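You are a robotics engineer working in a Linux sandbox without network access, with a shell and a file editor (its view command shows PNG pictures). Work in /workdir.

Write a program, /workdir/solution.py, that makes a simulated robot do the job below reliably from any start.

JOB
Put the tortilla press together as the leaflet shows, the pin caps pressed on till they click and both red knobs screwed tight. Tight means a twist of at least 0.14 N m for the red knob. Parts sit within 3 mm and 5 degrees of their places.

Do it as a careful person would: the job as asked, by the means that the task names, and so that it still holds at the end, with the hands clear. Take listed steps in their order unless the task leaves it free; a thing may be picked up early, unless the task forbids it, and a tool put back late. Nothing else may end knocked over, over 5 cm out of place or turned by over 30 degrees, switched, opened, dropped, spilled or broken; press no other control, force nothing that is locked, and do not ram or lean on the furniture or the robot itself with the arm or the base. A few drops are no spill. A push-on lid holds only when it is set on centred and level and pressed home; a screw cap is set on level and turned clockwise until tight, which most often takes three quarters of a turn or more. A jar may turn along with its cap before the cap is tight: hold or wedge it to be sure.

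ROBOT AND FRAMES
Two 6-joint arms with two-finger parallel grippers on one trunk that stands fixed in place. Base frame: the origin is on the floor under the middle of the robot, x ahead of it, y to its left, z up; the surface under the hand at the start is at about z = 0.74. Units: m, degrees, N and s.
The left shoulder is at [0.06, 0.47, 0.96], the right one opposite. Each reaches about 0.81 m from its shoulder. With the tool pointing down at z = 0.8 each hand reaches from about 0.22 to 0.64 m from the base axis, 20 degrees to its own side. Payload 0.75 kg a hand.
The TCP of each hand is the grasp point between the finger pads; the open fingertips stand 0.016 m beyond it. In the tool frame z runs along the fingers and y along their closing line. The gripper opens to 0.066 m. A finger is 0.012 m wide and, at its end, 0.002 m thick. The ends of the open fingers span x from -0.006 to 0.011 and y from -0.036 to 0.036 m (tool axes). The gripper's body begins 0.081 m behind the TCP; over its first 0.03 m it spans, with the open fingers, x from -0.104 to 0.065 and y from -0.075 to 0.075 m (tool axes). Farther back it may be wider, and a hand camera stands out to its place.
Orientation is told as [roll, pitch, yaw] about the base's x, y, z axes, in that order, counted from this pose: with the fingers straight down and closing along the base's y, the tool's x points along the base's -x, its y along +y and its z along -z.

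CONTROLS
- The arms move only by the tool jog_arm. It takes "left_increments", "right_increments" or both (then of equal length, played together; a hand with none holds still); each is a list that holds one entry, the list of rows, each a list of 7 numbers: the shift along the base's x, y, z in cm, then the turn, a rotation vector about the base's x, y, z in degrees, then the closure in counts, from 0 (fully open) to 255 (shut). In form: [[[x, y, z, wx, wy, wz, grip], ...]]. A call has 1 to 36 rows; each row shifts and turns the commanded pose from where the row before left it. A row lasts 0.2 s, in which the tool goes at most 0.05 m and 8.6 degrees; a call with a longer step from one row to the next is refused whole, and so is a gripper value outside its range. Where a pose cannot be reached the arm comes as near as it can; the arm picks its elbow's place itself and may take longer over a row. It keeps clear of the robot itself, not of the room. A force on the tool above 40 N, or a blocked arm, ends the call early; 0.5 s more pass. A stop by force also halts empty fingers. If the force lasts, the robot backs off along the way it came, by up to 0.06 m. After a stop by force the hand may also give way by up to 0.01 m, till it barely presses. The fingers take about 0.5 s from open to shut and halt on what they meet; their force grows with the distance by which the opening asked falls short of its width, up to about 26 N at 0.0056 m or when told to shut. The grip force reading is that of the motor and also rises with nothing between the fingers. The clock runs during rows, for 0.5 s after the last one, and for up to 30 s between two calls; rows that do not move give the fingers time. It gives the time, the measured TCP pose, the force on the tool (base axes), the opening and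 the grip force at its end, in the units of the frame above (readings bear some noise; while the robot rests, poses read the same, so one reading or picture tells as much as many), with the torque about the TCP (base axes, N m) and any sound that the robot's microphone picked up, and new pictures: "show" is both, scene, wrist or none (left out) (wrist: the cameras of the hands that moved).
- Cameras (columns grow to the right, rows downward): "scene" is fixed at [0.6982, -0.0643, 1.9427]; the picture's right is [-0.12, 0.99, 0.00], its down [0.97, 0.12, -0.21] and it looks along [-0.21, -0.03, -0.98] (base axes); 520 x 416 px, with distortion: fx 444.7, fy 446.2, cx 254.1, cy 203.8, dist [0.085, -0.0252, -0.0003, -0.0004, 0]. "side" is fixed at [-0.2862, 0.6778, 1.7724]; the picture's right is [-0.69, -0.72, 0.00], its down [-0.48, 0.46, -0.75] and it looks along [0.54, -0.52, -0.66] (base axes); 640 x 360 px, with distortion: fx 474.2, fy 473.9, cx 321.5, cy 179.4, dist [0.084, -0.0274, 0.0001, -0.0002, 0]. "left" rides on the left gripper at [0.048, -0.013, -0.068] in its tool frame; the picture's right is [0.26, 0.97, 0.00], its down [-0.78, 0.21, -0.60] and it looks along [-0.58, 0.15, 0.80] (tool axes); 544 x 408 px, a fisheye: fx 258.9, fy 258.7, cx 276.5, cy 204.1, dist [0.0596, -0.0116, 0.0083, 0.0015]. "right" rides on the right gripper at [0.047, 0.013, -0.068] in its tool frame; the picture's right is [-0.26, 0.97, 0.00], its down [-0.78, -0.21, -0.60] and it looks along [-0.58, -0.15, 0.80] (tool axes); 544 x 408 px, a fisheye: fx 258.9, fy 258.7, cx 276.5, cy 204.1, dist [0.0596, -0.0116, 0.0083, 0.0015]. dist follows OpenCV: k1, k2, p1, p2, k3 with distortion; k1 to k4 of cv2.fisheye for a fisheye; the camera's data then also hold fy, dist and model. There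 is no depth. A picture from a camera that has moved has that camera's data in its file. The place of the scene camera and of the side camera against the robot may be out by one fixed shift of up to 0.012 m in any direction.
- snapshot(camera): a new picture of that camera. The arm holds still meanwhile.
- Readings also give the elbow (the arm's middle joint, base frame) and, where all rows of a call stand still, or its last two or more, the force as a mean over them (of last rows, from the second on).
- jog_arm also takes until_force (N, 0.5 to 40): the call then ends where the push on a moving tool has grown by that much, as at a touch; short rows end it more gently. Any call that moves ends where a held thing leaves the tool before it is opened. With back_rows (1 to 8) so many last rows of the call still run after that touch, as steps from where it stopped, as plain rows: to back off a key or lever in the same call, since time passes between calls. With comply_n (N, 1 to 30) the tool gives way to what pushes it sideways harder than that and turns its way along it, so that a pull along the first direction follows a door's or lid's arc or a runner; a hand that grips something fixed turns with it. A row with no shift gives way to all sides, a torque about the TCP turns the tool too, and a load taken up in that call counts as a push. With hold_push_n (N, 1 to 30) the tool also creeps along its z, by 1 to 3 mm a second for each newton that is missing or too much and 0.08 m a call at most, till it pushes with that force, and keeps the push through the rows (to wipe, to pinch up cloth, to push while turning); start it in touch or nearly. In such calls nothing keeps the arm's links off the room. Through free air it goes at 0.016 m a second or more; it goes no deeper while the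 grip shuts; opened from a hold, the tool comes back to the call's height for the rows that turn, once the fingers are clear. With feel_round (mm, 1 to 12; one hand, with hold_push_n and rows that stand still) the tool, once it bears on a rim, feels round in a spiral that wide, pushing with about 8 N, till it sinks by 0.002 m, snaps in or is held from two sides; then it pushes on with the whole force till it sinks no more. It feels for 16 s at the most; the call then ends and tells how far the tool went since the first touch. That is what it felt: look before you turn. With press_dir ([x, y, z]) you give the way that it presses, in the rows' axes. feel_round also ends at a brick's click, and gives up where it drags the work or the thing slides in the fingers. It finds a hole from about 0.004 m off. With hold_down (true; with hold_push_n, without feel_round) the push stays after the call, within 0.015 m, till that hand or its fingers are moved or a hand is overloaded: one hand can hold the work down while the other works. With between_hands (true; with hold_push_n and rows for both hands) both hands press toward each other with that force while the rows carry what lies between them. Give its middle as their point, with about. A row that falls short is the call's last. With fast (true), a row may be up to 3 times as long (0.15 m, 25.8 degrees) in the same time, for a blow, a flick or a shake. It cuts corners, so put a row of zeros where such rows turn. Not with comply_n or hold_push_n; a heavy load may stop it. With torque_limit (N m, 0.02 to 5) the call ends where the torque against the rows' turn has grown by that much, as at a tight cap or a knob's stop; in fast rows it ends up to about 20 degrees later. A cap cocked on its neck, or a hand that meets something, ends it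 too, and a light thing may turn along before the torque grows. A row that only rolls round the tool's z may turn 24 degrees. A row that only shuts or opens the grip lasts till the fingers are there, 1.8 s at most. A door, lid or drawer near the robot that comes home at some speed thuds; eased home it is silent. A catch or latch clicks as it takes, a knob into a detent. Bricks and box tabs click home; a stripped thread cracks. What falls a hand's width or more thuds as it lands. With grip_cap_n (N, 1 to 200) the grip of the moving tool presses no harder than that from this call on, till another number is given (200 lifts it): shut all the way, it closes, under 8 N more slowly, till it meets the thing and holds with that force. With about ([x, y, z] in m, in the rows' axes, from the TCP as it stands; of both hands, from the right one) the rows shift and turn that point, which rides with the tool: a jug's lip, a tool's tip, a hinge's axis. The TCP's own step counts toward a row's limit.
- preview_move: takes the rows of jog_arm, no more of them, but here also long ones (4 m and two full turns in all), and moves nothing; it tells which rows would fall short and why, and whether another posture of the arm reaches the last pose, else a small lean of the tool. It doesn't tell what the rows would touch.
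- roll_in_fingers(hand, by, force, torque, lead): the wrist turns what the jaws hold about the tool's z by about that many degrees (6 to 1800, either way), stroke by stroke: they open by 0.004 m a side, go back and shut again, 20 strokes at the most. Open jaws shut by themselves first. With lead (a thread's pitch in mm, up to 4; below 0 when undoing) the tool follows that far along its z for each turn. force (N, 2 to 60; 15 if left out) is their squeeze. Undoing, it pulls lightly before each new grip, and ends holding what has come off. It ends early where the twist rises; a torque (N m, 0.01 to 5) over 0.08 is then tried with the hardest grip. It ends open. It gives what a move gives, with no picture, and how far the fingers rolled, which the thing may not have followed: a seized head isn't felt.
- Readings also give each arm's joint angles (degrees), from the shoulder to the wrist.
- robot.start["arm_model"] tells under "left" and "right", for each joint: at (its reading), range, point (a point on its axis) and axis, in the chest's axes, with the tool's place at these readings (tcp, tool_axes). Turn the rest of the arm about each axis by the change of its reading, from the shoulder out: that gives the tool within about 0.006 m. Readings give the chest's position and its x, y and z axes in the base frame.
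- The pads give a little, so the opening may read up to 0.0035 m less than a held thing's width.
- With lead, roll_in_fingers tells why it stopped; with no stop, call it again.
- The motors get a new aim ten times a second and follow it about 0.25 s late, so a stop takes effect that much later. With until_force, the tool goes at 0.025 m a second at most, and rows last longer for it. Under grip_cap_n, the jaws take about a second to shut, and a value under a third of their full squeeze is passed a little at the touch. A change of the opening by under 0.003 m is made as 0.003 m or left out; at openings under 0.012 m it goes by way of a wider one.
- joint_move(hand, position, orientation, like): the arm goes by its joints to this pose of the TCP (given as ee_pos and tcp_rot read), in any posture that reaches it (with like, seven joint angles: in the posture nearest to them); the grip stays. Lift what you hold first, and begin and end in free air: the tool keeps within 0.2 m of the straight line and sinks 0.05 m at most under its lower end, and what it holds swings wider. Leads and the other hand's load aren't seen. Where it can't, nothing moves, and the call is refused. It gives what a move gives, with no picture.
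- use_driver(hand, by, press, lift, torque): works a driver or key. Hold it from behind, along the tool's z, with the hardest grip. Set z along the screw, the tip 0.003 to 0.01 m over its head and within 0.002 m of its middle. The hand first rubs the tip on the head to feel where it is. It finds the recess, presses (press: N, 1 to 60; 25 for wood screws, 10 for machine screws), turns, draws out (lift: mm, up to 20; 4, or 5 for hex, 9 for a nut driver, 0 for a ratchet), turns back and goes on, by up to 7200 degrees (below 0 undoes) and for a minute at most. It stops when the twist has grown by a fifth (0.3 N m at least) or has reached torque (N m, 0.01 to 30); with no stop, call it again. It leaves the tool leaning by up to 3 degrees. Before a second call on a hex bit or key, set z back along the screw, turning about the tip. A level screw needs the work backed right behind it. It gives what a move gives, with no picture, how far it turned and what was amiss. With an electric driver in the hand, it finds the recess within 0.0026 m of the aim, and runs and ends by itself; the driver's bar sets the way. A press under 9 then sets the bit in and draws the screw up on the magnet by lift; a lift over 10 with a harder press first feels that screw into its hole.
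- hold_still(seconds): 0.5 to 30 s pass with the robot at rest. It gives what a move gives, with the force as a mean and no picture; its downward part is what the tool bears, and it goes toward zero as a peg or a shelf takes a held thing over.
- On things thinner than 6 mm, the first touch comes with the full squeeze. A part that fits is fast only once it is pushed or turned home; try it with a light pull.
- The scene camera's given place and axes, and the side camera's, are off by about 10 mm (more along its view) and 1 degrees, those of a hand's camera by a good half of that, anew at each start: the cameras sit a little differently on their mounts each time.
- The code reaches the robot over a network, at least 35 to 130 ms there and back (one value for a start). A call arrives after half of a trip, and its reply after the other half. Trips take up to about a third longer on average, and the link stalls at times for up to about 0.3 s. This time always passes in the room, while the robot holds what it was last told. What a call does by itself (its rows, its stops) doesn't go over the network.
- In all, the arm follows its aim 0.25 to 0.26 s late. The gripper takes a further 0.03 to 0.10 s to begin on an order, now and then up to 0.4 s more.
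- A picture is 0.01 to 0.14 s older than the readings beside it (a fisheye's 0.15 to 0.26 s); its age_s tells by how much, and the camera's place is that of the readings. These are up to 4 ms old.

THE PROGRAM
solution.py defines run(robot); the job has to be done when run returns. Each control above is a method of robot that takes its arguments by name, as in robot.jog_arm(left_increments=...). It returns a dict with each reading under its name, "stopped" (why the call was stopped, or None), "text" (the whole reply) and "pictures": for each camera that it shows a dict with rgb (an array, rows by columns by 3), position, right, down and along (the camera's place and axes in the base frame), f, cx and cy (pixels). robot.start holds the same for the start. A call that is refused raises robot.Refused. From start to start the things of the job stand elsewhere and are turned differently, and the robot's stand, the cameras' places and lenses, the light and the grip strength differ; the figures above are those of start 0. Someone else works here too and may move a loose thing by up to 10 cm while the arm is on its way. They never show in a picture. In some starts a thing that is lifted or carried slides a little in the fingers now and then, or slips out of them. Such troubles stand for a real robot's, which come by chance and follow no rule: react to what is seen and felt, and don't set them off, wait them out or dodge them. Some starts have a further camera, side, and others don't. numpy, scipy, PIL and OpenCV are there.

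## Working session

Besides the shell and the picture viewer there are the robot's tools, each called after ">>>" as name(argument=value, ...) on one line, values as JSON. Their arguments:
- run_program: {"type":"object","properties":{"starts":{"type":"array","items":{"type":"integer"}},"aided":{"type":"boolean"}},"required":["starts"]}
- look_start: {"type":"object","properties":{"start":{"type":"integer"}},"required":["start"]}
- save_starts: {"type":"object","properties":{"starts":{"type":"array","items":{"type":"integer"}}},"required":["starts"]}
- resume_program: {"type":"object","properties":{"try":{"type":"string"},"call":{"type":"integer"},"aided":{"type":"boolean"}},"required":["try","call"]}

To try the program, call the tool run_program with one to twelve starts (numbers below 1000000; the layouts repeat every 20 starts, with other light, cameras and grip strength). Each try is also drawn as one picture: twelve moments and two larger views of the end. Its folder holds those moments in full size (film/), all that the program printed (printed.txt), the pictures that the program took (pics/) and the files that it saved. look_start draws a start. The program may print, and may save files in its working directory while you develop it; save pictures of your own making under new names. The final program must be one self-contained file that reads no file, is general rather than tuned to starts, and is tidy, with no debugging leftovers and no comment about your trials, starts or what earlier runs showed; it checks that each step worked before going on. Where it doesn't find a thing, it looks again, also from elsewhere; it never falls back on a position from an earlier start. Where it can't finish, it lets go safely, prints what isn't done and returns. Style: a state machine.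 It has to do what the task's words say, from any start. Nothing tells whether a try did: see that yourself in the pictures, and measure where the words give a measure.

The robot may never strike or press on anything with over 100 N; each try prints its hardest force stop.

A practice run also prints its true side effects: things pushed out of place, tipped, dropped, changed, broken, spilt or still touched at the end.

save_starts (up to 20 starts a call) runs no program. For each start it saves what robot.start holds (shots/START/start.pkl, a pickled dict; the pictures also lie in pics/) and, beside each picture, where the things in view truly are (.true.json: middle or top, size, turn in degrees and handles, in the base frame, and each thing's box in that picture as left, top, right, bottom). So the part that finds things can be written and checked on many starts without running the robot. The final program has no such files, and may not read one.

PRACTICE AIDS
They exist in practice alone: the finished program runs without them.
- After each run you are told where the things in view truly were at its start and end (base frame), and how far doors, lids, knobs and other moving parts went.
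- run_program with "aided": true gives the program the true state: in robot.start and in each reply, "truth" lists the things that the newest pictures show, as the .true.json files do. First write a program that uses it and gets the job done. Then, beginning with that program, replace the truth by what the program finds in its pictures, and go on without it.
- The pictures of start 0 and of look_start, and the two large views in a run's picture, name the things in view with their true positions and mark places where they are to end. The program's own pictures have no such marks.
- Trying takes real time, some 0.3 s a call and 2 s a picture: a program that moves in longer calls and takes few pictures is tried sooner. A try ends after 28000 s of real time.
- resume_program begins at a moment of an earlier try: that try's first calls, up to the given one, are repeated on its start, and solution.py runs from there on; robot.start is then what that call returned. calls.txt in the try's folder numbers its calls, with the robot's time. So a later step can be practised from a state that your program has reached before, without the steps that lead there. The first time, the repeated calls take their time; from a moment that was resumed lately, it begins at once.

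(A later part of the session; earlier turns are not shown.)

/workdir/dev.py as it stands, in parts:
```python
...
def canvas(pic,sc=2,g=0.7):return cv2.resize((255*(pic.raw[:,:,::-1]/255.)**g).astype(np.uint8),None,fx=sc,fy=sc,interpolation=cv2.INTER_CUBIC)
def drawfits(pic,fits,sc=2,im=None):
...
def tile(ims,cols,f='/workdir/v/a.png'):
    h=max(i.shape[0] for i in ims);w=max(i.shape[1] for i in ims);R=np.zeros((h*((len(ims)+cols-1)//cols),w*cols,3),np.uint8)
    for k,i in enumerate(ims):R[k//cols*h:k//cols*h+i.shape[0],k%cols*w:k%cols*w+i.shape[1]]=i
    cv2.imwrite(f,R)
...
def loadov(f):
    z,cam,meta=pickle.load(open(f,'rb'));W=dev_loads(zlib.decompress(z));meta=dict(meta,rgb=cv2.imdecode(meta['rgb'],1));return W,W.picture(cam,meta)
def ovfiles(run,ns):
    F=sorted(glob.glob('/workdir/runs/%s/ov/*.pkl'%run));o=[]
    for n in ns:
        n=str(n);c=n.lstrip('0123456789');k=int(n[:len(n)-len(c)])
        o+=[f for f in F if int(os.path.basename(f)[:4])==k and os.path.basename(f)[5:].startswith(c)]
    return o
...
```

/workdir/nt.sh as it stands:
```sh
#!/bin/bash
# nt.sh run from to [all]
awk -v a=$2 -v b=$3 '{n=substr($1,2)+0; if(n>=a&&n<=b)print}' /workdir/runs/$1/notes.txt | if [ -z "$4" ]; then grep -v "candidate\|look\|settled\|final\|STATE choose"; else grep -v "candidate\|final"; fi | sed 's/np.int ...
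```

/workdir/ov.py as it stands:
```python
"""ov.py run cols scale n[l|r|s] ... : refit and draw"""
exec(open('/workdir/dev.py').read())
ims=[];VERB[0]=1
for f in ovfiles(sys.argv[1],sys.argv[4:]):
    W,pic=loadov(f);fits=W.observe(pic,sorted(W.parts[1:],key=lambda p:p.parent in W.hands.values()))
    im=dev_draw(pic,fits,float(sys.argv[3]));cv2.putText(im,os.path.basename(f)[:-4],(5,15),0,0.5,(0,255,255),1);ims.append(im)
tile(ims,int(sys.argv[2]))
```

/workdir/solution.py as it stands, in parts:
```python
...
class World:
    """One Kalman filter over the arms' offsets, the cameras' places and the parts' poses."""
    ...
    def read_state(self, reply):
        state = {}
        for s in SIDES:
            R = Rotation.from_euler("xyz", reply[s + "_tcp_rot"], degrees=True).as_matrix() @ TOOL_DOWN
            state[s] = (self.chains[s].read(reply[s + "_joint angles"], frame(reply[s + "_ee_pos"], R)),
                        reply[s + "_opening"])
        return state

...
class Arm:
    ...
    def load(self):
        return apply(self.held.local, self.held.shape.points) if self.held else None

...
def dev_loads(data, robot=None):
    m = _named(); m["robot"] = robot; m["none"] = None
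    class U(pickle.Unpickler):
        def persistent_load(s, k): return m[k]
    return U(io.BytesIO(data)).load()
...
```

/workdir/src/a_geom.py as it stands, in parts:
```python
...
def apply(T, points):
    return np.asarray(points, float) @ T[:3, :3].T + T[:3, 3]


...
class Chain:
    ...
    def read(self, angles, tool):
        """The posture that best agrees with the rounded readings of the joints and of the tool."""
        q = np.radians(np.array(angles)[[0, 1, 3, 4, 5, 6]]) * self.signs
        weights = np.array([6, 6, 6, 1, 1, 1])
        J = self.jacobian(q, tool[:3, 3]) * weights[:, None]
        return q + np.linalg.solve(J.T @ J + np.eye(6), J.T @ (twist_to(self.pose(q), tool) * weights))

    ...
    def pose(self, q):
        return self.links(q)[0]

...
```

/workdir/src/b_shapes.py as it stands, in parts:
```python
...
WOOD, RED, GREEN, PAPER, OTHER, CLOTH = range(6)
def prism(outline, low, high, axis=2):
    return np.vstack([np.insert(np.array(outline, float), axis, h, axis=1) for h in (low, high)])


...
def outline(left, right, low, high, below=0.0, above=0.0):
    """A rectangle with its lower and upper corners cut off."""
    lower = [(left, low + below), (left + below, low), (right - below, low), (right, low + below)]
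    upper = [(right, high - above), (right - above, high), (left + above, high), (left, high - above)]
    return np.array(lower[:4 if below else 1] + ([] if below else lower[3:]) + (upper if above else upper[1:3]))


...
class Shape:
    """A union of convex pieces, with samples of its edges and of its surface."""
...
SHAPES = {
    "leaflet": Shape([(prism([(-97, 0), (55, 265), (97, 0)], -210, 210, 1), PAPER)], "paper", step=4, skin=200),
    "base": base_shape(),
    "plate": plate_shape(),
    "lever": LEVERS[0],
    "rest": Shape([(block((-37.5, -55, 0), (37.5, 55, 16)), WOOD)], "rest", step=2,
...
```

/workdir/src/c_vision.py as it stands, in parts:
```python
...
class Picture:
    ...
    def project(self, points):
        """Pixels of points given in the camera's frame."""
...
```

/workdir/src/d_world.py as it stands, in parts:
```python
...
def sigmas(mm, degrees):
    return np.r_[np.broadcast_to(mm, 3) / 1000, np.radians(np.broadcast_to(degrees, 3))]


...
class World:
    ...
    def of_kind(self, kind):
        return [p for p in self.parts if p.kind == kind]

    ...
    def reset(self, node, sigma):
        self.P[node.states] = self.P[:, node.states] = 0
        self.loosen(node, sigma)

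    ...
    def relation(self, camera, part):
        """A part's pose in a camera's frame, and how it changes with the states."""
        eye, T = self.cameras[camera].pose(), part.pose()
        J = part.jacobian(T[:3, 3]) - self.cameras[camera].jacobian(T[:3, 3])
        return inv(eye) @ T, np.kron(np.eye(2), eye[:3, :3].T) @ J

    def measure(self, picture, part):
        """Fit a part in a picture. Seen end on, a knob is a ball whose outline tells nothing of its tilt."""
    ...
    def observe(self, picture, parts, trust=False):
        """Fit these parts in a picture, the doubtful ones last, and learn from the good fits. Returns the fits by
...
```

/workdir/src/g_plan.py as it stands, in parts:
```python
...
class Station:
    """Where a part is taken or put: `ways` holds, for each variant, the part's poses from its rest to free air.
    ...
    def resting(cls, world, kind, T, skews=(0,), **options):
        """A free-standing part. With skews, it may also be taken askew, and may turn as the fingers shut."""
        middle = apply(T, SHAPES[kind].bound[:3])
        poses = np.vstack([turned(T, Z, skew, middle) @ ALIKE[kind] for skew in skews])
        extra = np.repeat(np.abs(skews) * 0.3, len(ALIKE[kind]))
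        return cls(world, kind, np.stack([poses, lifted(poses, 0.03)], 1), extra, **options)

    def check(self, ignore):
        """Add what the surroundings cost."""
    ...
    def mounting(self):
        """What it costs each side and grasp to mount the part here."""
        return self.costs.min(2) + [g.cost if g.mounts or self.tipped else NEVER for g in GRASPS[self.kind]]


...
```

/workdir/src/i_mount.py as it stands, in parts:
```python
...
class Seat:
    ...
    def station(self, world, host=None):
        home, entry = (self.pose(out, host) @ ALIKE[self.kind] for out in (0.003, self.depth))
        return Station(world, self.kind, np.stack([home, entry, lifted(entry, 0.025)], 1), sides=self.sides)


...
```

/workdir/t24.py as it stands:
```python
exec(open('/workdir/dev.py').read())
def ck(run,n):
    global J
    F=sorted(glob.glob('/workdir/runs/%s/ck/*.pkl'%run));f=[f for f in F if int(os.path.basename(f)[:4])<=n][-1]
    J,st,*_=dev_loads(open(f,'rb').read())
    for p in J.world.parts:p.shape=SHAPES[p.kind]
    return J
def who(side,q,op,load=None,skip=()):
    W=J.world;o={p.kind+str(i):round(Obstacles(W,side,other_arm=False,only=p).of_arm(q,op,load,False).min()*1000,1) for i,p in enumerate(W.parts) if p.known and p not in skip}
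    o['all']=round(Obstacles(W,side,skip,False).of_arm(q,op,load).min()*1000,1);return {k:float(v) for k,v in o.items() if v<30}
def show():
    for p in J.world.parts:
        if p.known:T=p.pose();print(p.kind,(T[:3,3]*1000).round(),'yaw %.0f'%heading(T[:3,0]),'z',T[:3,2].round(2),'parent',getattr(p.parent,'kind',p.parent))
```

```bash
cd /workdir && cat > t55.py <<'E'
__name__='x';exec(open('/workdir/solution.py').read())
import pickle,sys
f=open('/workdir/runs/032_start78/log.pkl','rb')
try:
    while True:
        n,k,e,x,i=pickle.load(f)
        if n=='start': W=World(dict(e,pictures={}))
        if 803<=i<=822 and n=='jog_arm':
            st=W.read_state(e);q=st['left'][0]
            print(i,np.degrees(q).round(1),e['left_joint angles'],e['left_ee_pos'],W.chains['left'].pose(q)[:3,3].round(4),e['left_tcp_rot'],'meant',np.degrees(x['left'][1]).round(1))
except EOFError: pass
E
python3 t55.py; sed -n 1,94p src/a_geom.py
```

```text
803 [-47.5  59.   29.6  -1.7  91.9 -29.4] [47.5, 59.0, 0.0, 29.6, 1.7, 91.9, 29.4] [0.4518, 0.0338, 0.8711] [0.452 0.034 0.871] [-1.2, 1.2, -18.1] meant [-47.7  59.7  27.8  -1.3  92.8 -29.5]
804 [-47.5  59.1  29.3  -1.7  92.  -29.4] [47.5, 59.1, 0.0, 29.3, 1.7, 92.0, 29.4] [0.4522, 0.034, 0.872] [0.452 0.034 0.872] [-1.3, 1.1, -18.1] meant [-47.5  59.   29.6  -1.7  91.9 -29.4]
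805 [-18.1 -28.3 128.3   0.8  70.   -8.6] [18.1, -28.3, 0.0, 128.3, -0.8, 70.0, 8.6] [0.2893, 0.3975, 1.0036] [0.289 0.398 1.004] [-0.8, -10.1, -9.6] meant [-18.7 -29.7 132.2   1.   67.8  -9.7]
807 [-50.3   3.8 134.9  -0.7  41.5 131.6] [50.3, 3.8, 0.0, 134.9, 0.7, 41.5, -131.6] [0.2353, 0.2563, 0.8302] [0.235 0.256 0.83 ] [0.1, -0.6, 178.7] meant [-50.4   1.9 138.7  -0.7  39.2 131.2]
808 [-50.3   3.8 134.9  -0.7  41.5 131.6] [50.3, 3.8, 0.0, 134.9, 0.7, 41.5, -131.6] [0.2352, 0.2564, 0.8301] [0.235 0.256 0.83 ] [0.1, -0.6, 178.7] meant [-50.3   3.8 134.9  -0.7  41.5 131.6]
809 [-50.3  10.1 136.1  -0.7  34.3 131.6] [50.3, 10.1, 0.0, 136.1, 0.6, 34.3, -131.6] [0.2356, 0.2565, 0.7959] [0.236 0.257 0.796] [-0.1, -0.6, 178.7] meant [-50.4   8.2 140.1  -0.5  31.6 131. ]
810 [-50.3  10.1 136.2  -0.6  34.2 131.6] [50.3, 10.1, 0.0, 136.2, 0.6, 34.2, -131.6] [0.2353, 0.2569, 0.7956] [0.235 0.257 0.796] [-0.1, -0.6, 178.7] meant [-50.3  10.1 136.1  -0.7  34.3 131.6]
811 [-50.3   9.9 136.5  -0.7  33.7 131.6] [50.2, 9.9, 0.0, 136.5, 0.6, 33.7, -131.6] [0.2354, 0.2569, 0.7958] [0.235 0.257 0.796] [0.2, -0.4, 178.7] meant [-50.3   8.2 140.2  -0.6  31.5 131.1]
812 [-50.2   9.8 136.4  -0.6  34.  131.6] [50.2, 9.8, 0.0, 136.4, 0.6, 34.0, -131.6] [0.2363, 0.2571, 0.7964] [0.236 0.257 0.796] [0.1, -0.4, 178.8] meant [-50.3   8.2 140.2  -0.6  31.5 131.1]
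813 [-50.2   9.8 136.3  -0.6  34.1 131.6] [50.2, 9.8, 0.0, 136.3, 0.6, 34.1, -131.6] [0.2365, 0.2568, 0.7967] [0.236 0.257 0.797] [0.1, -0.4, 178.8] meant [-50.3   8.2 140.2  -0.6  31.5 131.1]
814 [-50.3   9.8 136.3  -0.6  33.9 131.6] [50.3, 9.8, 0.0, 136.3, 0.6, 33.9, -131.6] [0.2359, 0.2561, 0.7966] [0.236 0.256 0.797] [0.2, -0.3, 178.7] meant [-50.3   8.2 140.2  -0.6  31.5 131.1]
815 [-50.2  14.7 136.8  -0.6  28.8 131.6] [50.2, 14.7, 0.0, 136.8, 0.5, 28.8, -131.6] [0.2357, 0.2575, 0.7718] [0.236 0.258 0.772] [0.0, -0.4, 178.7] meant [-50.3  12.8 140.6  -0.6  26.5 131.1]
816 [-50.3  14.6 136.6  -0.5  29.1 131.1] [50.3, 14.6, 0.0, 136.6, 0.5, 29.1, -131.1] [0.2363, 0.2568, 0.7725] [0.236 0.257 0.772] [-0.1, -0.4, 179.1] meant [-50.3  12.8 140.6  -0.6  26.5 131.2]
817 [-50.3  14.5 136.9  -0.5  28.8 131.3] [50.3, 14.5, 0.0, 136.9, 0.5, 28.8, -131.3] [0.2353, 0.2576, 0.7722] [0.235 0.258 0.772] [0.0, -0.4, 178.8] meant [-50.3  12.8 140.6  -0.6  26.5 131.2]
818 [-50.4  14.4 137.2  -0.4  28.5 131.2] [50.4, 14.4, 0.0, 137.2, 0.4, 28.5, -131.2] [0.235, 0.2577, 0.7723] [0.235 0.258 0.772] [0.1, -0.2, 178.8] meant [-50.3  14.5 136.9  -0.5  28.8 131.3]
819 [-50.4  16.  133.7  -0.4  30.3 131.4] [50.4, 16.0, 0.0, 133.7, 0.4, 30.3, -131.4] [0.2452, 0.2451, 0.7732] [0.245 0.245 0.773] [0.1, -0.2, 178.6] meant [-50.4  14.4 137.2  -0.4  28.5 131.2]
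820 [-50.4  16.2 133.4  -0.4  30.5 131.6] [50.4, 16.2, 0.0, 133.4, 0.4, 30.5, -131.6] [0.2457, 0.2446, 0.7729] [0.246 0.245 0.773] [0.0, -0.3, 178.4] meant [-50.4  16.  133.7  -0.4  30.3 131.4]
821 [-50.6   9.  128.3  -0.2  42.8 131.6] [50.6, 9.0, 0.0, 128.3, 0.2, 42.8, -131.6] [0.2556, 0.2312, 0.8267] [0.256 0.231 0.827] [0.0, -0.2, 178.0] meant [-50.4   7.4 132.   -0.5  40.8 131.6]
822 [-18.  -28.7 128.5   0.9  69.9  -9.4] [18.0, -28.7, 0.0, 128.5, -0.9, 69.9, 9.4] [0.2888, 0.3987, 1.0042] [0.289 0.399 1.004] [-0.8, -10.4, -8.8] meant [-18.9 -29.8 132.4   1.1  67.6  -9.9]
import itertools
import math

import cv2
import numpy as np
from scipy.spatial import ConvexHull
from scipy.spatial.transform import Rotation

# ---------------------------------------------------------------- geometry

TABLE = 0.74
X, Y, Z = np.eye(3)
TOOL_DOWN = np.diag([-1.0, 1.0, -1.0])
norm = np.linalg.norm


def unit(v):
    return v / (norm(v, axis=-1, keepdims=True) + 1e-12)


def rot(vec):
    """Rotation matrix of a rotation vector in radians."""
    return cv2.Rodrigues(np.asarray(vec, float))[0]


def turn(axis, degrees):
    return rot(axis * math.radians(degrees))


def rotvec(R):
    return Rotation.from_matrix(R).as_rotvec()


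def frame(p=(0, 0, 0), R=None):
    T = np.eye(4)
    T[:3, 3] = p
    if R is not None:
        T[:3, :3] = R
    return T


def flat(x, y, yaw, z=TABLE):
    return frame((x, y, z), turn(Z, yaw))


def inv(T):
    return frame(-T[:3, :3].T @ T[:3, 3], T[:3, :3].T)


def apply(T, points):
    return np.asarray(points, float) @ T[:3, :3].T + T[:3, 3]


def shifted(T, d):
    return frame(T[:3, 3] + d, T[:3, :3])


def nudged(T, twist):
    """T shifted by twist[:3] and turned about its own origin by twist[3:]."""
    return frame(T[:3, 3] + twist[:3], rot(twist[3:]) @ T[:3, :3])


def turned(T, axis, degrees, centre):
    """T turned about the line through `centre` along `axis`."""
    R = turn(axis, degrees)
    return frame(centre - R @ centre, R) @ T


def twist_to(A, B):
    return np.r_[B[:3, 3] - A[:3, 3], rotvec(B[:3, :3] @ A[:3, :3].T)]


def angle(A, B):
    return math.degrees(norm(twist_to(A, B)[3:]))


def heading(v):
    return math.degrees(math.atan2(v[1], v[0]))


def wrap(degrees, period=360.0):
    return (degrees + period / 2) % period - period / 2


def tool_axes(yaw, lean=0.0, side_lean=0.0):
    """Fingers down, then leaning toward the heading `yaw` and to the left of it."""
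    return turn(Z, yaw) @ turn(X, side_lean) @ turn(Y, -lean) @ TOOL_DOWN


def spin(axis, angles):
    """Rotation matrices about the coordinate axis number `axis`, for any array of angles in radians."""
    R = np.zeros(np.shape(angles) + (3, 3))
    i, j = (axis + 1) % 3, (axis + 2) % 3
    R[..., axis, axis] = 1
```

```bash
cd /workdir && cat > t56.py <<'E'
__name__='x';exec(open('/workdir/solution.py').read())
import pickle,sys,glob
f=open('/workdir/runs/032_start78/log.pkl','rb')
try:
    while True:
        n,k,e,x,i=pickle.load(f)
        if n=='start': W=World(dict(e,pictures={}));print('bend',np.degrees(W.chains['left'].bend))
        if 600<=i<=805 and n=='jog_arm' and 'left_increments' in k and (i<660 and i%2 or i%12==0):
            q=W.read_state(e)['left'][0]
            print(i,'q',np.degrees(q[1:3]).round(1),'aim',np.degrees(x['left'][0][1:3]).round(1),'meant',np.degrees(x['left'][1][1:3]).round(1),e['left_ee_pos'])
except EOFError: pass
E
python3 t56.py; cat > t57.py <<'E'
__name__='x';exec(open('/workdir/solution.py').read())
import pickle,sys,glob
for d in sorted(glob.glob('/workdir/runs/032*/')+glob.glob('/workdir/runs/027*/')):
    m=np.zeros(6)
    for f in sorted(glob.glob(d+'ck/*.pkl'))[::2]:
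        J=dev_loads(open(f,'rb').read())[0]
        for a in J.arms.values(): m=np.maximum(m,np.abs(np.degrees(a.trim[:,0])))
    print(d.split('/')[3],m.round(1))
E
python3 t57.py
```

```text
bend 11.220623826815727
600 q [49.  51.7] aim [47.1 50.7] meant [49.1 51.7] [0.5087, 0.0323, 0.8881]
605 q [ 13.2 122.2] aim [ 13.3 121.2] meant [ 13.1 122.2] [0.3927, 0.5247, 0.8254]
607 q [ 18.5 123. ] aim [ 18.4 122.9] meant [ 18.5 123. ] [0.3927, 0.5261, 0.7911]
609 q [ 21.9 123.1] aim [ 21.8 123.2] meant [ 21.8 123.2] [0.3937, 0.5257, 0.7707]
611 q [ 17.  122.5] aim [ 15.8 121.8] meant [ 17.2 122.6] [0.3968, 0.5263, 0.8014]
612 q [59.5 30. ] aim [60.  27.3] meant [60.3 28.3] [0.4491, 0.0311, 0.8637]
615 q [60.  31.5] aim [60.8 29. ] meant [60.4 30.6] [0.4512, 0.0307, 0.8509]
617 q [60.1 31.5] aim [60.8 29. ] meant [60.  31.5] [0.4513, 0.0308, 0.8502]
619 q [62.1 30.9] aim [62.3 29. ] meant [61.5 31.9] [0.4533, 0.0313, 0.8323]
621 q [61.5 31.8] aim [59.9 30. ] meant [61.5 32. ] [0.4519, 0.0299, 0.8333]
623 q [61.5 31.9] aim [59.9 30. ] meant [61.5 31.9] [0.4526, 0.0308, 0.8339]
624 q [62.3 30.7] aim [62.2 29.3] meant [61.7 31.5] [0.4522, 0.0312, 0.831]
625 q [61.9 31.2] aim [60.  29.9] meant [61.7 31.5] [0.4522, 0.0308, 0.8329]
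627 q [62.  32.4] aim [62.3 31.2] meant [62.  32.7] [0.4513, 0.0315, 0.8254]
629 q [62.  32.5] aim [62.5 31.5] meant [62.  32.5] [0.4514, 0.0315, 0.8253]
631 q [61.4 32.6] aim [60.2 30.6] meant [61.9 32.2] [0.451, 0.0308, 0.8302]
633 q [61.5 34.2] aim [61.3 33.1] meant [60.7 34.4] [0.4526, 0.0319, 0.8211]
635 q [60.8 34.5] aim [59.  32.6] meant [60.7 34.4] [0.4522, 0.0317, 0.8269]
636 q [60.5 34.4] aim [59.  32.6] meant [60.8 34.5] [0.4526, 0.0306, 0.8307]
637 q [60.4 34.6] aim [60.9 33.1] meant [60.7 34.4] [0.4527, 0.0302, 0.8305]
639 q [60.3 34.9] aim [60.6 33.2] meant [60.7 34.4] [0.4512, 0.0298, 0.8303]
641 q [60.6 34.5] aim [60.6 32.9] meant [60.7 34.4] [0.4523, 0.0313, 0.8289]
643 q [60.4 35. ] aim [59.5 33.2] meant [60.7 34.5] [0.4532, 0.0305, 0.8284]
645 q [61.  33.9] aim [59.2 33.2] meant [60.7 34.5] [0.4526, 0.0306, 0.8283]
647 q [60.8 34.3] aim [60.7 32.1] meant [60.8 34.2] [0.4524, 0.0312, 0.828]
648 q [60.8 34.1] aim [58.9 33. ] meant [60.7 34.5] [0.4536, 0.0303, 0.8287]
649 q [60.7 34.7] aim [58.9 33. ] meant [60.7 34.5] [0.4534, 0.0306, 0.8267]
651 q [60.4 34.7] aim [58.9 32.5] meant [60.7 34.4] [0.4518, 0.0303, 0.8305]
653 q [60.6 34.4] aim [60.9 32.9] meant [60.7 34.5] [0.4509, 0.0304, 0.8298]
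655 q [60.4 34.9] aim [60.9 33. ] meant [60.7 34.5] [0.4522, 0.0316, 0.8294]
657 q [60.9 33.9] aim [59.2 33.1] meant [60.7 34.6] [0.4536, 0.031, 0.8291]
659 q [61.1 33.6] aim [59.8 33.2] meant [60.7 34.6] [0.454, 0.0301, 0.8288]
660 q [60.8 34. ] aim [59.2 33.1] meant [60.7 34.6] [0.4536, 0.0302, 0.8289]
672 q [60.7 35.2] aim [59.2 33.1] meant [60.8 34.6] [0.4522, 0.0315, 0.8241]
684 q [60.8 34.6] aim [58.7 34.3] meant [60.8 34.7] [0.4525, 0.0303, 0.826]
696 q [60.6 35.7] aim [60.4 34.9] meant [60.6 35.6] [0.4509, 0.0326, 0.8227]
708 q [60.7 35.1] aim [60.4 34.7] meant [60.8 34.8] [0.4538, 0.0317, 0.8251]
720 q [60.9 34.8] aim [61.2 32.2] meant [60.8 34.9] [0.4527, 0.0307, 0.8246]
732 q [61.8 33.1] aim [61.3 32.2] meant [60.9 34.9] [0.4538, 0.0311, 0.8239]
744 q [60.5 35.7] aim [61.5 32.7] meant [60.9 35. ] [0.4524, 0.0313, 0.8243]
756 q [60.2 36.2] aim [61.6 32.7] meant [60.9 35. ] [0.4527, 0.0318, 0.8242]
768 q [61.  34.7] aim [61.6 33.3] meant [60.9 35. ] [0.4549, 0.032, 0.8234]
780 q [60.8 35. ] aim [59.9 31.9] meant [61.  34.8] [0.452, 0.0317, 0.824]
792 q [61.  34.8] aim [61.5 31.7] meant [60.9 35. ] [0.4521, 0.0311, 0.8231]
027_start40 [0.6 0.6 1.5 0.6 0.8 0.9]
027_start44 [1.3 1.6 3.4 0.5 2.5 1.2]
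027_start45 [1.1 1.  1.8 0.6 0.8 1.7]
027_start48 [0.6 0.5 0.7 0.8 0.9 1.2]
027_start49 [0.7 1.  1.1 1.3 0.8 1.2]
027_start51 [0.5 0.5 0.7 0.7 0.6 0.9]
027_start52 [0.5 0.9 1.2 0.9 0.7 1.2]
027_start53 [1.3 0.6 0.6 0.6 0.8 1.4]
027_start56 [1.5 1.2 1.6 1.2 1.7 2.1]
027_start59 [0.8 0.7 0.9 0.8 1.  1.7]
032_start60 [0.5 0.6 0.7 0.6 0.6 1. ]
032_start61 [0.7 0.6 0.6 0.5 0.5 0.7]
032_start62 [1.5 1.1 1.1 0.8 1.  1.5]
032_start63 [1.4 1.  2.  0.7 0.7 1.3]
032_start65 [0.8 1.  1.6 0.6 1.3 1.3]
032_start67 [0.8 1.  0.9 0.8 0.8 1.3]
032_start71 [0.5 0.6 1.1 0.7 0.5 0.6]
032_start74 [0.8 0.9 1.  0.9 1.1 1.3]
032_start76 [0.7 0.7 1.2 0.8 1.2 1. ]
032_start78 [1.2 1.9 4.3 0.6 2.5 1.3]
```

```bash
cd /workdir && export OMP_NUM_THREADS=1 && cat > t58.py <<'E'
exec(open('/workdir/t24.py').read())
J=ck('032_start71',341);show()
W=J.world;seat=J.seat;print(seat.name)
for pin in W.of_kind('pin'):
    st=seat.station(W);print('seat raw',st.mounting()[0].round(0));st.check([pin]);print('seat chk',st.mounting()[0].round(0))
    o=Station.resting(W,'pin',pin.pose());print('orig raw',o.costs.min(2)[0].round(0));raw=o.costs.copy();o.check([pin]);print('orig chk',o.costs.min(2)[0].round(0))
    for g in (4,5,6,12,13,14):
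        v=np.argmin(raw[0,g]);print(g,[who('left',o.q[0,g,v,k:k+1],0.038,skip=[pin]) for k in range(2)])
E
python3 t58.py; cat runs/032_start*/notes.txt | grep settled | awk '{print $NF}' | sort -n | awk '{a[NR]=$1} END{print NR,a[int(NR*.5)],a[int(NR*.9)],a[int(NR*.99)],a[NR-8],a[NR-4],a[NR]}'
```

```text
leaflet [810. -66. 741.] yaw -6 z [0. 0. 1.] parent None
base [395. -19. 740.] yaw 179 z [0. 0. 1.] parent None
plate [395. -20. 772.] yaw 178 z [0. 0. 1.] parent base
lever [619. 307. 739.] yaw 78 z [0. 0. 1.] parent None
rest [379. 175. 740.] yaw -171 z [ 0. -0.  1.] parent None
tall [504. -47. 740.] yaw 179 z [ 0. -0.  1.] parent base
tall [505.   5. 740.] yaw 179 z [0. 0. 1.] parent base
short [284. -43. 740.] yaw 179 z [ 0. -0.  1.] parent base
short [286.   9. 740.] yaw 179 z [0. 0. 1.] parent base
pin [333. 196. 761.] yaw 9 z [-0.  0.  1.] parent None
pin [342. 140. 761.] yaw 10 z [0. 0. 1.] parent None
knob [469. 242. 739.] yaw 167 z [-0.  0.  1.] parent None
knob [ 527. -257.  740.] yaw 62 z [ 0. -0.  1.] parent None
cap [ 346. -423.  751.] yaw 26 z [ 0. -0.  1.] parent None
cap [ 320. -285.  751.] yaw -36 z [-0.  0.  1.] parent None
plate's pin
seat raw [2000. 1001. 1000. 1000.    1.    1.    1.    2. 2000. 1001. 1000. 1000.    1.    1.    1.    2.]
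seat chk [2000. 1002. 1002. 1001.    2.    2.    2.    3. 2000. 1003. 1002. 1001.    2.    2.    2.    3.]
orig raw [0. 0. 0. 0. 0. 0. 0. 0. 0. 0. 0. 0. 0. 0. 0. 0.]
orig chk [1000. 1000. 1000. 1000. 1000. 1000. 1000. 1000. 1000. 1000. 1000. 1000. 1000. 1000. 1000. 1000.]
4 [{}, {'rest4': -0.6, 'pin10': 16.9, 'all': -0.6}]
5 [{}, {'rest4': -0.9, 'pin10': 17.3, 'all': -0.9}]
6 [{'all': 25.5}, {'rest4': -1.1, 'pin10': 17.0, 'all': -1.1}]
12 [{'all': 23.4}, {'rest4': -1.0, 'pin10': 17.6, 'all': -5.4}]
13 [{'all': 7.7}, {'rest4': -1.3, 'pin10': 17.1, 'all': -12.8}]
14 [{'all': -10.9}, {'rest4': -1.5, 'pin10': 17.0, 'all': -20.0}]
seat raw [2000. 1001. 1000. 1000.    1.    1.    1.    2. 2000. 1001. 1000. 1000.    1.    1.    1.    2.]
seat chk [2000. 1002. 1002. 1001.    2.    2.    2.    3. 2000. 1003. 1002. 1001.    2.    2.    2.    3.]
orig raw [1. 0. 0. 0. 0. 0. 0. 0. 1. 0. 0. 0. 0. 0. 0. 0.]
orig chk [1000. 1000. 1000. 1000. 1000. 1000. 1000. 1000. 1000. 1000. 1000. 1000. 1000. 1000. 1000. 1000.]
4 [{}, {'base1': 28.5, 'plate2': 24.8, 'rest4': -0.5, 'pin9': 16.9, 'all': -0.5}]
5 [{}, {'base1': 24.3, 'plate2': 25.4, 'rest4': -0.8, 'pin9': 16.3, 'all': -0.8}]
6 [{}, {'base1': 19.7, 'plate2': 26.5, 'rest4': -1.1, 'pin9': 17.0, 'all': -1.1}]
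12 [{'all': 27.2}, {'base1': 27.4, 'plate2': 24.7, 'rest4': -1.0, 'pin9': 17.2, 'all': -1.0}]
13 [{'all': 10.0}, {'base1': 24.7, 'plate2': 25.1, 'rest4': -1.3, 'pin9': 17.1, 'all': -2.7}]
14 [{'all': -9.6}, {'base1': 20.1, 'plate2': 26.3, 'rest4': -1.5, 'pin9': 17.0, 'all': -10.0}]
861 1.0 2.0 3.8 3.9 4.6 18.2
```

```bash
cd /workdir && export OMP_NUM_THREADS=1 && W=200 ./nt.sh 032_start71 312 360 all | grep "look\|shifted" | cut -c1-220| head -14; python3 ov.py 032_start71 2 1.3 314r 343l; cat runs/032_start*/notes.txt runs/027_start*/notes.txt | grep "shifted" | awk '{print $4,$5}' | sort | uniq -c
```

```text
[314 489] shifted rest right 0.38 2.1 -> 0.71 0.9 [1.041 3.634 0.119 -0.044 -0.055 -0.016]
[314 489] look right base:1.00/58/0.7 lever:0.95/54/0.5 tall:0.82/23/1.0 tall:0.92/39/1.3 short:0.99/33/1.5 short:1.00/32/0.7 pin:0.94/51/1.1 pin:0.71/49/0.5 knob:1.00/30/0.3 plate:0.86/126/1.2 rest:0
[315 490] look left base:0.88/76/0.2 lever:0.95/62/0.2 rest:0.72/37/2.1 short:0.99/38/0.6 short:0.89/31/0.2 pin:0.87/10/0.4 pin:0.88/34/0.1 knob:1.00/23/0.1 plate:0.96/78/0.9
[315 490] look right base:1.00/59/0.8 lever:0.97/55/0.5 rest:0.71/58/0.7 tall:0.78/22/0.6 tall:0.92/38/0.8 short:0.99/33/0.6 short:1.00/33/0.7 pin:0.96/52/0.7 pin:0.73/49/0.4 knob:0.98/29/0.5 plate:0.
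[319 508] look scene 
[321 517] look right base:0.98/45/1.0 lever:0.93/33/1.1 rest:0.69/69/1.6 tall:0.92/24/0.9 short:0.99/37/1.3 short:0.99/34/0.5 pin:0.93/59/0.8 pin:0.79/59/0.2 knob:1.00/31/0.4 plate:0.89/134/0.6
[323 519] look right base:0.94/40/0.7 lever:0.79/23/0.4 rest:0.69/60/1.3 tall:1.00/23/0.5 short:0.99/41/0.8 short:0.77/40/1.0 pin:0.97/51/0.5 pin:0.98/60/0.4 knob:0.99/32/0.4 plate:0.79/131/0.6
[327 529] look left base:0.87/37/1.6 lever:0.79/17/1.6 rest:0.70/53/2.3 short:0.84/21/0.4 short:0.93/37/0.5 pin:0.70/30/0.8 pin:0.96/31/0.4 knob:1.00/22/0.7 plate:0.91/63/1.3
[327 529] look right base:1.00/30/0.6 tall:0.88/16/0.6 short:0.88/17/0.4 pin:0.90/60/0.3 pin:0.99/64/0.3 knob:1.00/22/0.6 plate:0.90/143/2.8 rest:0.63/67/0.9
[337 539] look right base:1.00/61/0.5 lever:0.95/57/0.7 rest:0.72/58/0.7 tall:0.79/21/0.8 tall:0.93/37/1.2 short:0.99/17/0.6 short:1.00/32/0.5 pin:0.98/47/0.9 pin:0.69/49/0.5 knob:0.98/29/0.4 plate:0.
[338 540] look left base:0.87/35/0.8 lever:0.79/16/1.1 rest:0.67/51/1.7 tall:1.00/11/0.5 tall:1.00/14/0.1 short:0.81/31/0.4 short:0.91/44/0.4 pin:0.67/30/0.5 pin:0.92/30/0.4 knob:1.00/22/0.3 plate:0.9
[338 540] look right base:1.00/62/0.6 lever:0.93/57/0.3 rest:0.72/57/0.6 tall:0.84/21/0.3 tall:0.88/36/0.9 short:0.97/14/0.4 short:1.00/31/0.5 pin:0.96/46/0.9 pin:0.71/49/0.7 knob:1.00/29/0.2 plate:0.
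[341 553] look scene 
[343 560] look left base:0.99/140/1.4 lever:0.67/19/1.0 short:0.99/38/0.6 pin:0.91/112/1.4 pin:0.73/114/0.5 plate:0.83/123/0.9 !rest:0.27/107/2.9
shifted rest right 0.39 2.1 -> 0.71 0.9 [ 1.06  3.61  0.11 -0.05 -0.06 -0.01]
      3 base left
      2 base right
      1 cap left
      4 cap right
      3 knob left
      3 knob right
      4 lever left
      1 lever right
      1 lever scene
     24 pin left
     33 pin right
      9 pin scene
      9 plate left
      4 plate right
     33 rest left
     10 rest right
     12 rest scene
      1 short left
      2 short right
     23 tall left
     13 tall right
```

View /workdir/v/a.png

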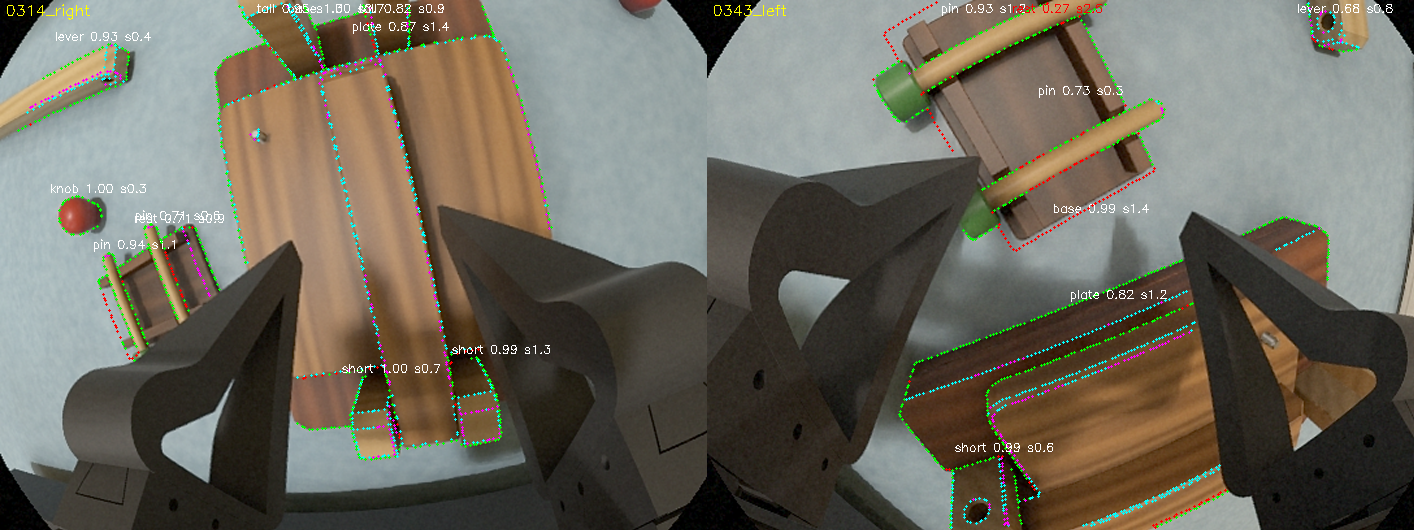

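```bash
cd /workdir && export OMP_NUM_THREADS=1 && cat ov.py; cat dev.py | head -40; python3 - <<'E'
import json,glob
f=sorted(glob.glob('/workdir/shots/*/pics/*scene*.true.json')+glob.glob('/workdir/shots/*/*scene*.true.json'))[0]
d=json.load(open(f));d=d if isinstance(d,list) else d.get('things',d)
for t in d:
    if 'rest' in str(t) or 'hinge' in str(t): print(t)
E
grep -h "look.*rest:" runs/032_start*/notes.txt /dev/null -H | awk '{for(i=1;i<=NF;i++) if($i ~ /rest:/){split($i,a,"/"); if(a[2]>120) print $1,$4,$i}}' | head -20
```

```text
"""ov.py run cols scale n[l|r|s] ... : refit and draw"""
exec(open('/workdir/dev.py').read())
ims=[];VERB[0]=1
for f in ovfiles(sys.argv[1],sys.argv[4:]):
    W,pic=loadov(f);fits=W.observe(pic,sorted(W.parts[1:],key=lambda p:p.parent in W.hands.values()))
    im=dev_draw(pic,fits,float(sys.argv[3]));cv2.putText(im,os.path.basename(f)[:-4],(5,15),0,0.5,(0,255,255),1);ims.append(im)
tile(ims,int(sys.argv[2]))
"""dev helpers: loads src modules into one namespace"""
import glob,pickle,json,time,sys,os
for f in sorted(glob.glob('/workdir/src/[a-z]_*.py')): exec(compile(open(f).read(),f,'exec'))
exec(compile(open('/workdir/src/dev_log.py').read(),'dev_log.py','exec'))
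from kin import readlog,dec
VERB=[0]
def note(*a):
    if VERB[0]:print(*a)
np.set_printoptions(precision=2,suppress=True,linewidth=200)
LAY=json.load(open('/workdir/layouts.json'))
NAMES={'press base':'base','short upright':'short','tall upright':'tall','pressing plate':'plate','press lever':'lever','hinge pin':'pin','red knob':'knob','pin cap':'cap','pin rest':'rest','leaflet':'leaflet'}
def truepose(t):
    k=NAMES[t['name']];x,y,z=t['centre'];a=t['yaw']
    if k=='plate':return flat(x,y,a)@frame((-0.02,0,0))
    if k=='pin':return flat(x,y,a+90,z)@frame((-0.0435,0,0))
    if k=='cap':return flat(x,y,a+90,z)
    if k in('rest','leaflet'):return flat(x,y,a+90)
    return flat(x,y,a)
def truth(s):return [(NAMES[t['name']],truepose(t)) for t in LAY[str(s%20)]]
def canvas(pic,sc=2,g=0.7):return cv2.resize((255*(pic.raw[:,:,::-1]/255.)**g).astype(np.uint8),None,fx=sc,fy=sc,interpolation=cv2.INTER_CUBIC)
def drawfits(pic,fits,sc=2,im=None):
    im=canvas(pic,sc) if im is None else im
    for p,e in fits.items():
        uv=pic.project(apply(e.pose,e.points))
        for u,g,s in zip(uv,e.good,e.strong):
            c=((0,255,0) if s else (255,255,0)) if g>0.3 else ((0,0,255) if s else (255,0,255))
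            cv2.circle(im,(int((u[0]+.5)*sc),int((u[1]+.5)*sc)),1 if sc>1.5 else 0,c,-1)
        c=uv.mean(0);cv2.putText(im,'%s %.2f s%.1f'%(p.kind,e.quality,e.surprise),(int(c[0]*sc)-30,int(uv[:,1].min()*sc)-4),0,0.4,(255,255,255) if getattr(e,'taken',1) else (0,0,255),1)
    return im
def tile(ims,cols,f='/workdir/v/a.png'):
    h=max(i.shape[0] for i in ims);w=max(i.shape[1] for i in ims);R=np.zeros((h*((len(ims)+cols-1)//cols),w*cols,3),np.uint8)
    for k,i in enumerate(ims):R[k//cols*h:k//cols*h+i.shape[0],k%cols*w:k%cols*w+i.shape[1]]=i
    cv2.imwrite(f,R)
def replay(d):
    L=readlog(d);s=dict(L[0][2]);s['pictures']={c:dec(p) for c,p in s['pictures'].items()};W=World(s);pics=[]
    for n,k,r,note,t in L:
        if 'left_ee_pos' in r:W.set_state(W.read_state(r))
        for c,p in r['pictures'].items():pics.append(W.picture(c,dec(p)))
    return W,pics,L
def loadov(f):
{'name': 'hinge pin', 'centre': [0.516, 0.331, 0.761], 'size': [0.022, 0.022, 0.099], 'yaw': -67.0, 'tilt': 90, 'foot_top_z': [0.75, 0.772], 'box': [400, 234, 418, 271]}
{'name': 'hinge pin', 'centre': [0.538, 0.28, 0.761], 'size': [0.022, 0.022, 0.099], 'yaw': -67.0, 'tilt': 90, 'foot_top_z': [0.75, 0.772], 'box': [380, 240, 399, 277]}
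{'name': 'pin rest', 'centre': [0.529, 0.307, 0.751], 'size': [0.11, 0.075, 0.022], 'yaw': -67.0, 'tilt': 0, 'foot_top_z': [0.74, 0.762], 'box': [375, 239, 423, 276]}
runs/032_start60/notes.txt:[525 left rest:0.59/124/3.7
runs/032_start63/notes.txt:[354 left !rest:0.43/130/1.4
runs/032_start63/notes.txt:[356 left !rest:0.47/137/2.8
runs/032_start65/notes.txt:[330 left rest:0.67/136/4.2
runs/032_start65/notes.txt:[332 left !rest:0.43/135/1.7
runs/032_start65/notes.txt:[505 left rest:0.66/151/2.8
runs/032_start65/notes.txt:[507 left !rest:0.50/161/1.9
runs/032_start67/notes.txt:[568 left !rest:0.53/144/2.0
runs/032_start71/notes.txt:[371 left !rest:0.50/139/2.0
runs/032_start71/notes.txt:[375 left !rest:0.51/126/0.3
runs/032_start74/notes.txt:[284 left rest:0.67/127/1.8
runs/032_start74/notes.txt:[286 left rest:0.66/127/1.8
runs/032_start74/notes.txt:[515 left !rest:0.49/155/3.0
runs/032_start74/notes.txt:[517 left !rest:0.44/135/2.8
runs/032_start78/notes.txt:[495 left rest:0.61/138/2.7
```

```bash
cd /workdir && export OMP_NUM_THREADS=1 && cat > t59.py <<'E'
exec(open('/workdir/dev.py').read())
ims=[]
for run,c in (('032_start65','505l'),('032_start74','515l'),('032_start71','343l'),('032_start71','315l'),('032_start63','354l'),('032_start78','495l')):
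    W,pic=loadov(ovfiles(run,[c])[0]);r=W.of_kind('rest')[0];C=W.relation(pic.camera,r)[0]
    uv=pic.project(apply(C,np.zeros((1,3))))[0];x,y=(int(v) for v in uv);im=canvas(pic,3,0.55)
    im=cv2.copyMakeBorder(im,300,300,300,300,0);ims.append(im[y*3+60:y*3+540,x*3+60:x*3+540])
tile(ims,3)
E
python3 t59.py
```

```text
(no output)
```

View /workdir/v/a.png

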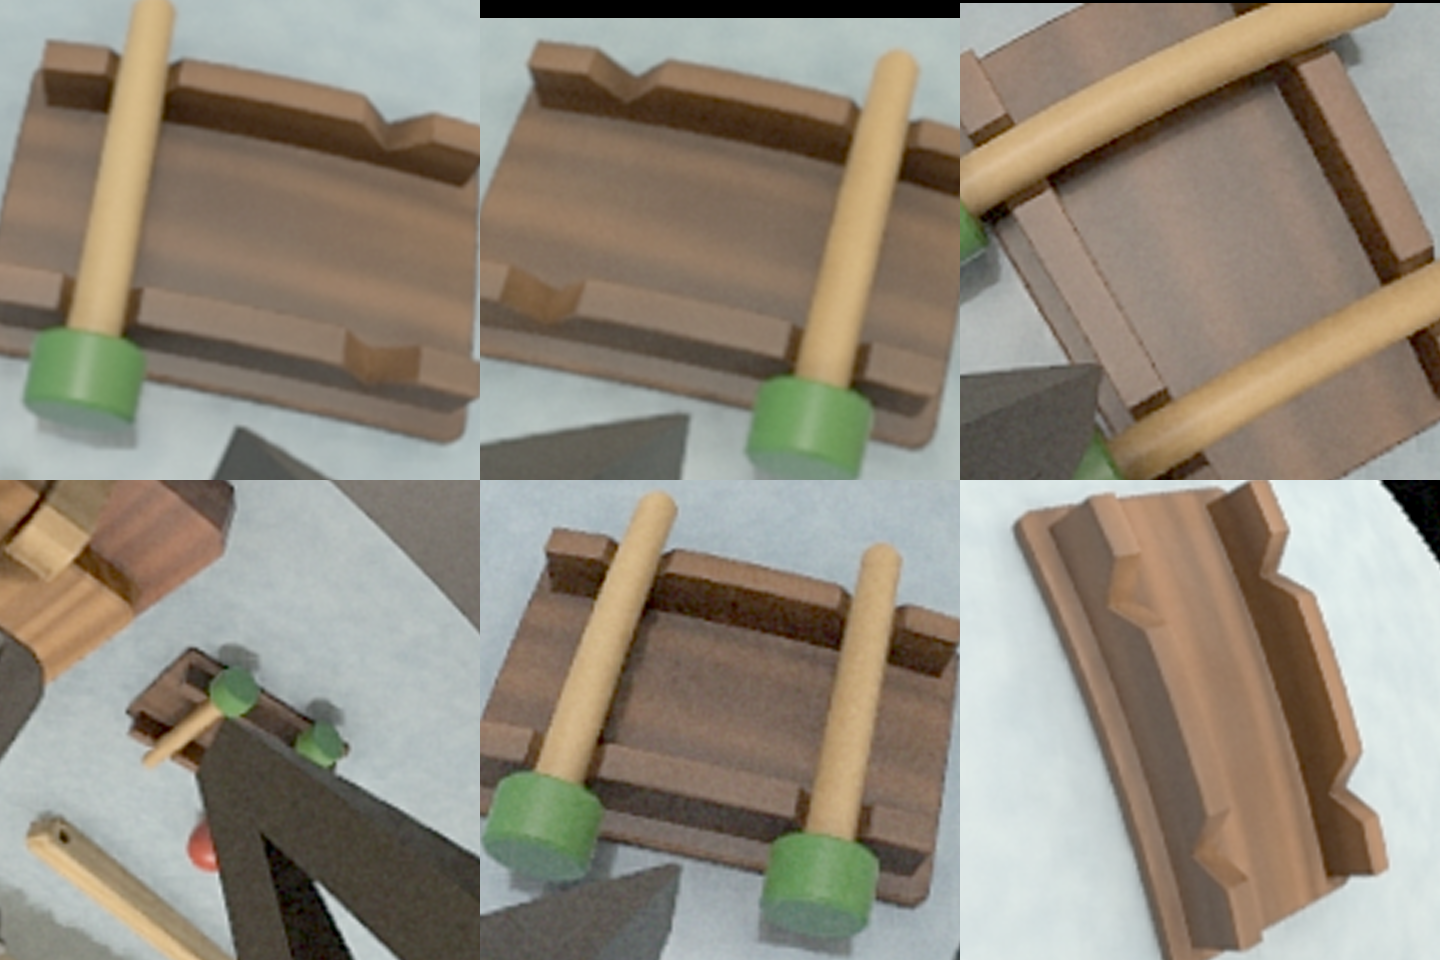

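```bash
cd /workdir && export OMP_NUM_THREADS=1 && cat > t60.py <<'E'
exec(open('/workdir/dev.py').read())
def rest_shape(h0,a,b,L,w,d,H=22):
    rails=[[(-L,h0-1),(-28,h0-1),(-28,H-d),(-28-w,H),(-L,H)],[(-28,h0-1),(28,h0-1),(28,H-d),(28-w,H),(w-28,H),(-28,H-d)],[(L,h0-1),(28,h0-1),(28,H-d),(28+w,H),(L,H)]]
    pieces=[prism(outline(-37.5,37.5,-55,55,2,2),0,h0)]+[prism(r,a*s,b*s,0) for r in rails for s in (1,-1)]
    return Shape([(v,WOOD) for v in pieces],'rest',step=2)
data=[]
for run,c in (('032_start65','505l'),('032_start74','515l'),('032_start71','343l'),('032_start63','354l'),('032_start78','495l'),('032_start60','525l'),('032_start67','568l'),('032_start71','371l'),('032_start74','284l'),('032_start65','330l')):
    W,pic=loadov(ovfiles(run,[c])[0]);r=W.of_kind('rest')[0]
    W.observe(pic,[p for p in W.parts if p.kind!='rest']);data.append((W,pic,r))
def score(P,show=False):
    S=rest_shape(*P) if P is not None else SHAPES['rest'];tot=[];ims=[]
    for W,pic,r in data:
        r.shape=S;W.reset(r,sigmas((3,3,0.3),(0.1,0.1,2)));W.rng=np.random.default_rng(0);e=W.measure(pic,r);tot.append((e.quality,e.score))
        if show:
            e.taken=True;uv=pic.project(apply(e.pose,np.zeros((1,3))))[0];x,y=(int(v) for v in uv);im=cv2.copyMakeBorder(drawfits(pic,{r:e},2),200,200,200,200,0);ims.append(im[y*2+20:y*2+380,x*2+20:x*2+380])
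    if show:tile(ims[:8],4)
    return np.mean(tot,0)
print('old',score(None))
P=np.array([6,25,33,52,8,8.]);best=score(P)[0];print(best)
for step in (1.5,0.7,0.4):
    for k in range(6):
        for s in (1,-1):
            while True:
                Q=P.copy();Q[k]+=s*step;v=score(Q)[0]
                if v>best+0.001:P,best=Q,v
                else:break
    print(P,best,flush=True)
print(score(P,True))
E
timeout 560 python3 t60.py
```

```text
old [0.63 9.36]
0.8169915080957445
[ 6.  25.  31.5 50.5  8.   8. ] 0.9710307703144903
[ 5.3 25.  31.5 50.5  8.   7.3] 0.9837512995811016
[ 5.3 25.  31.9 50.1  8.   7.3] 0.9861385993468836
[ 0.99 74.41]
```

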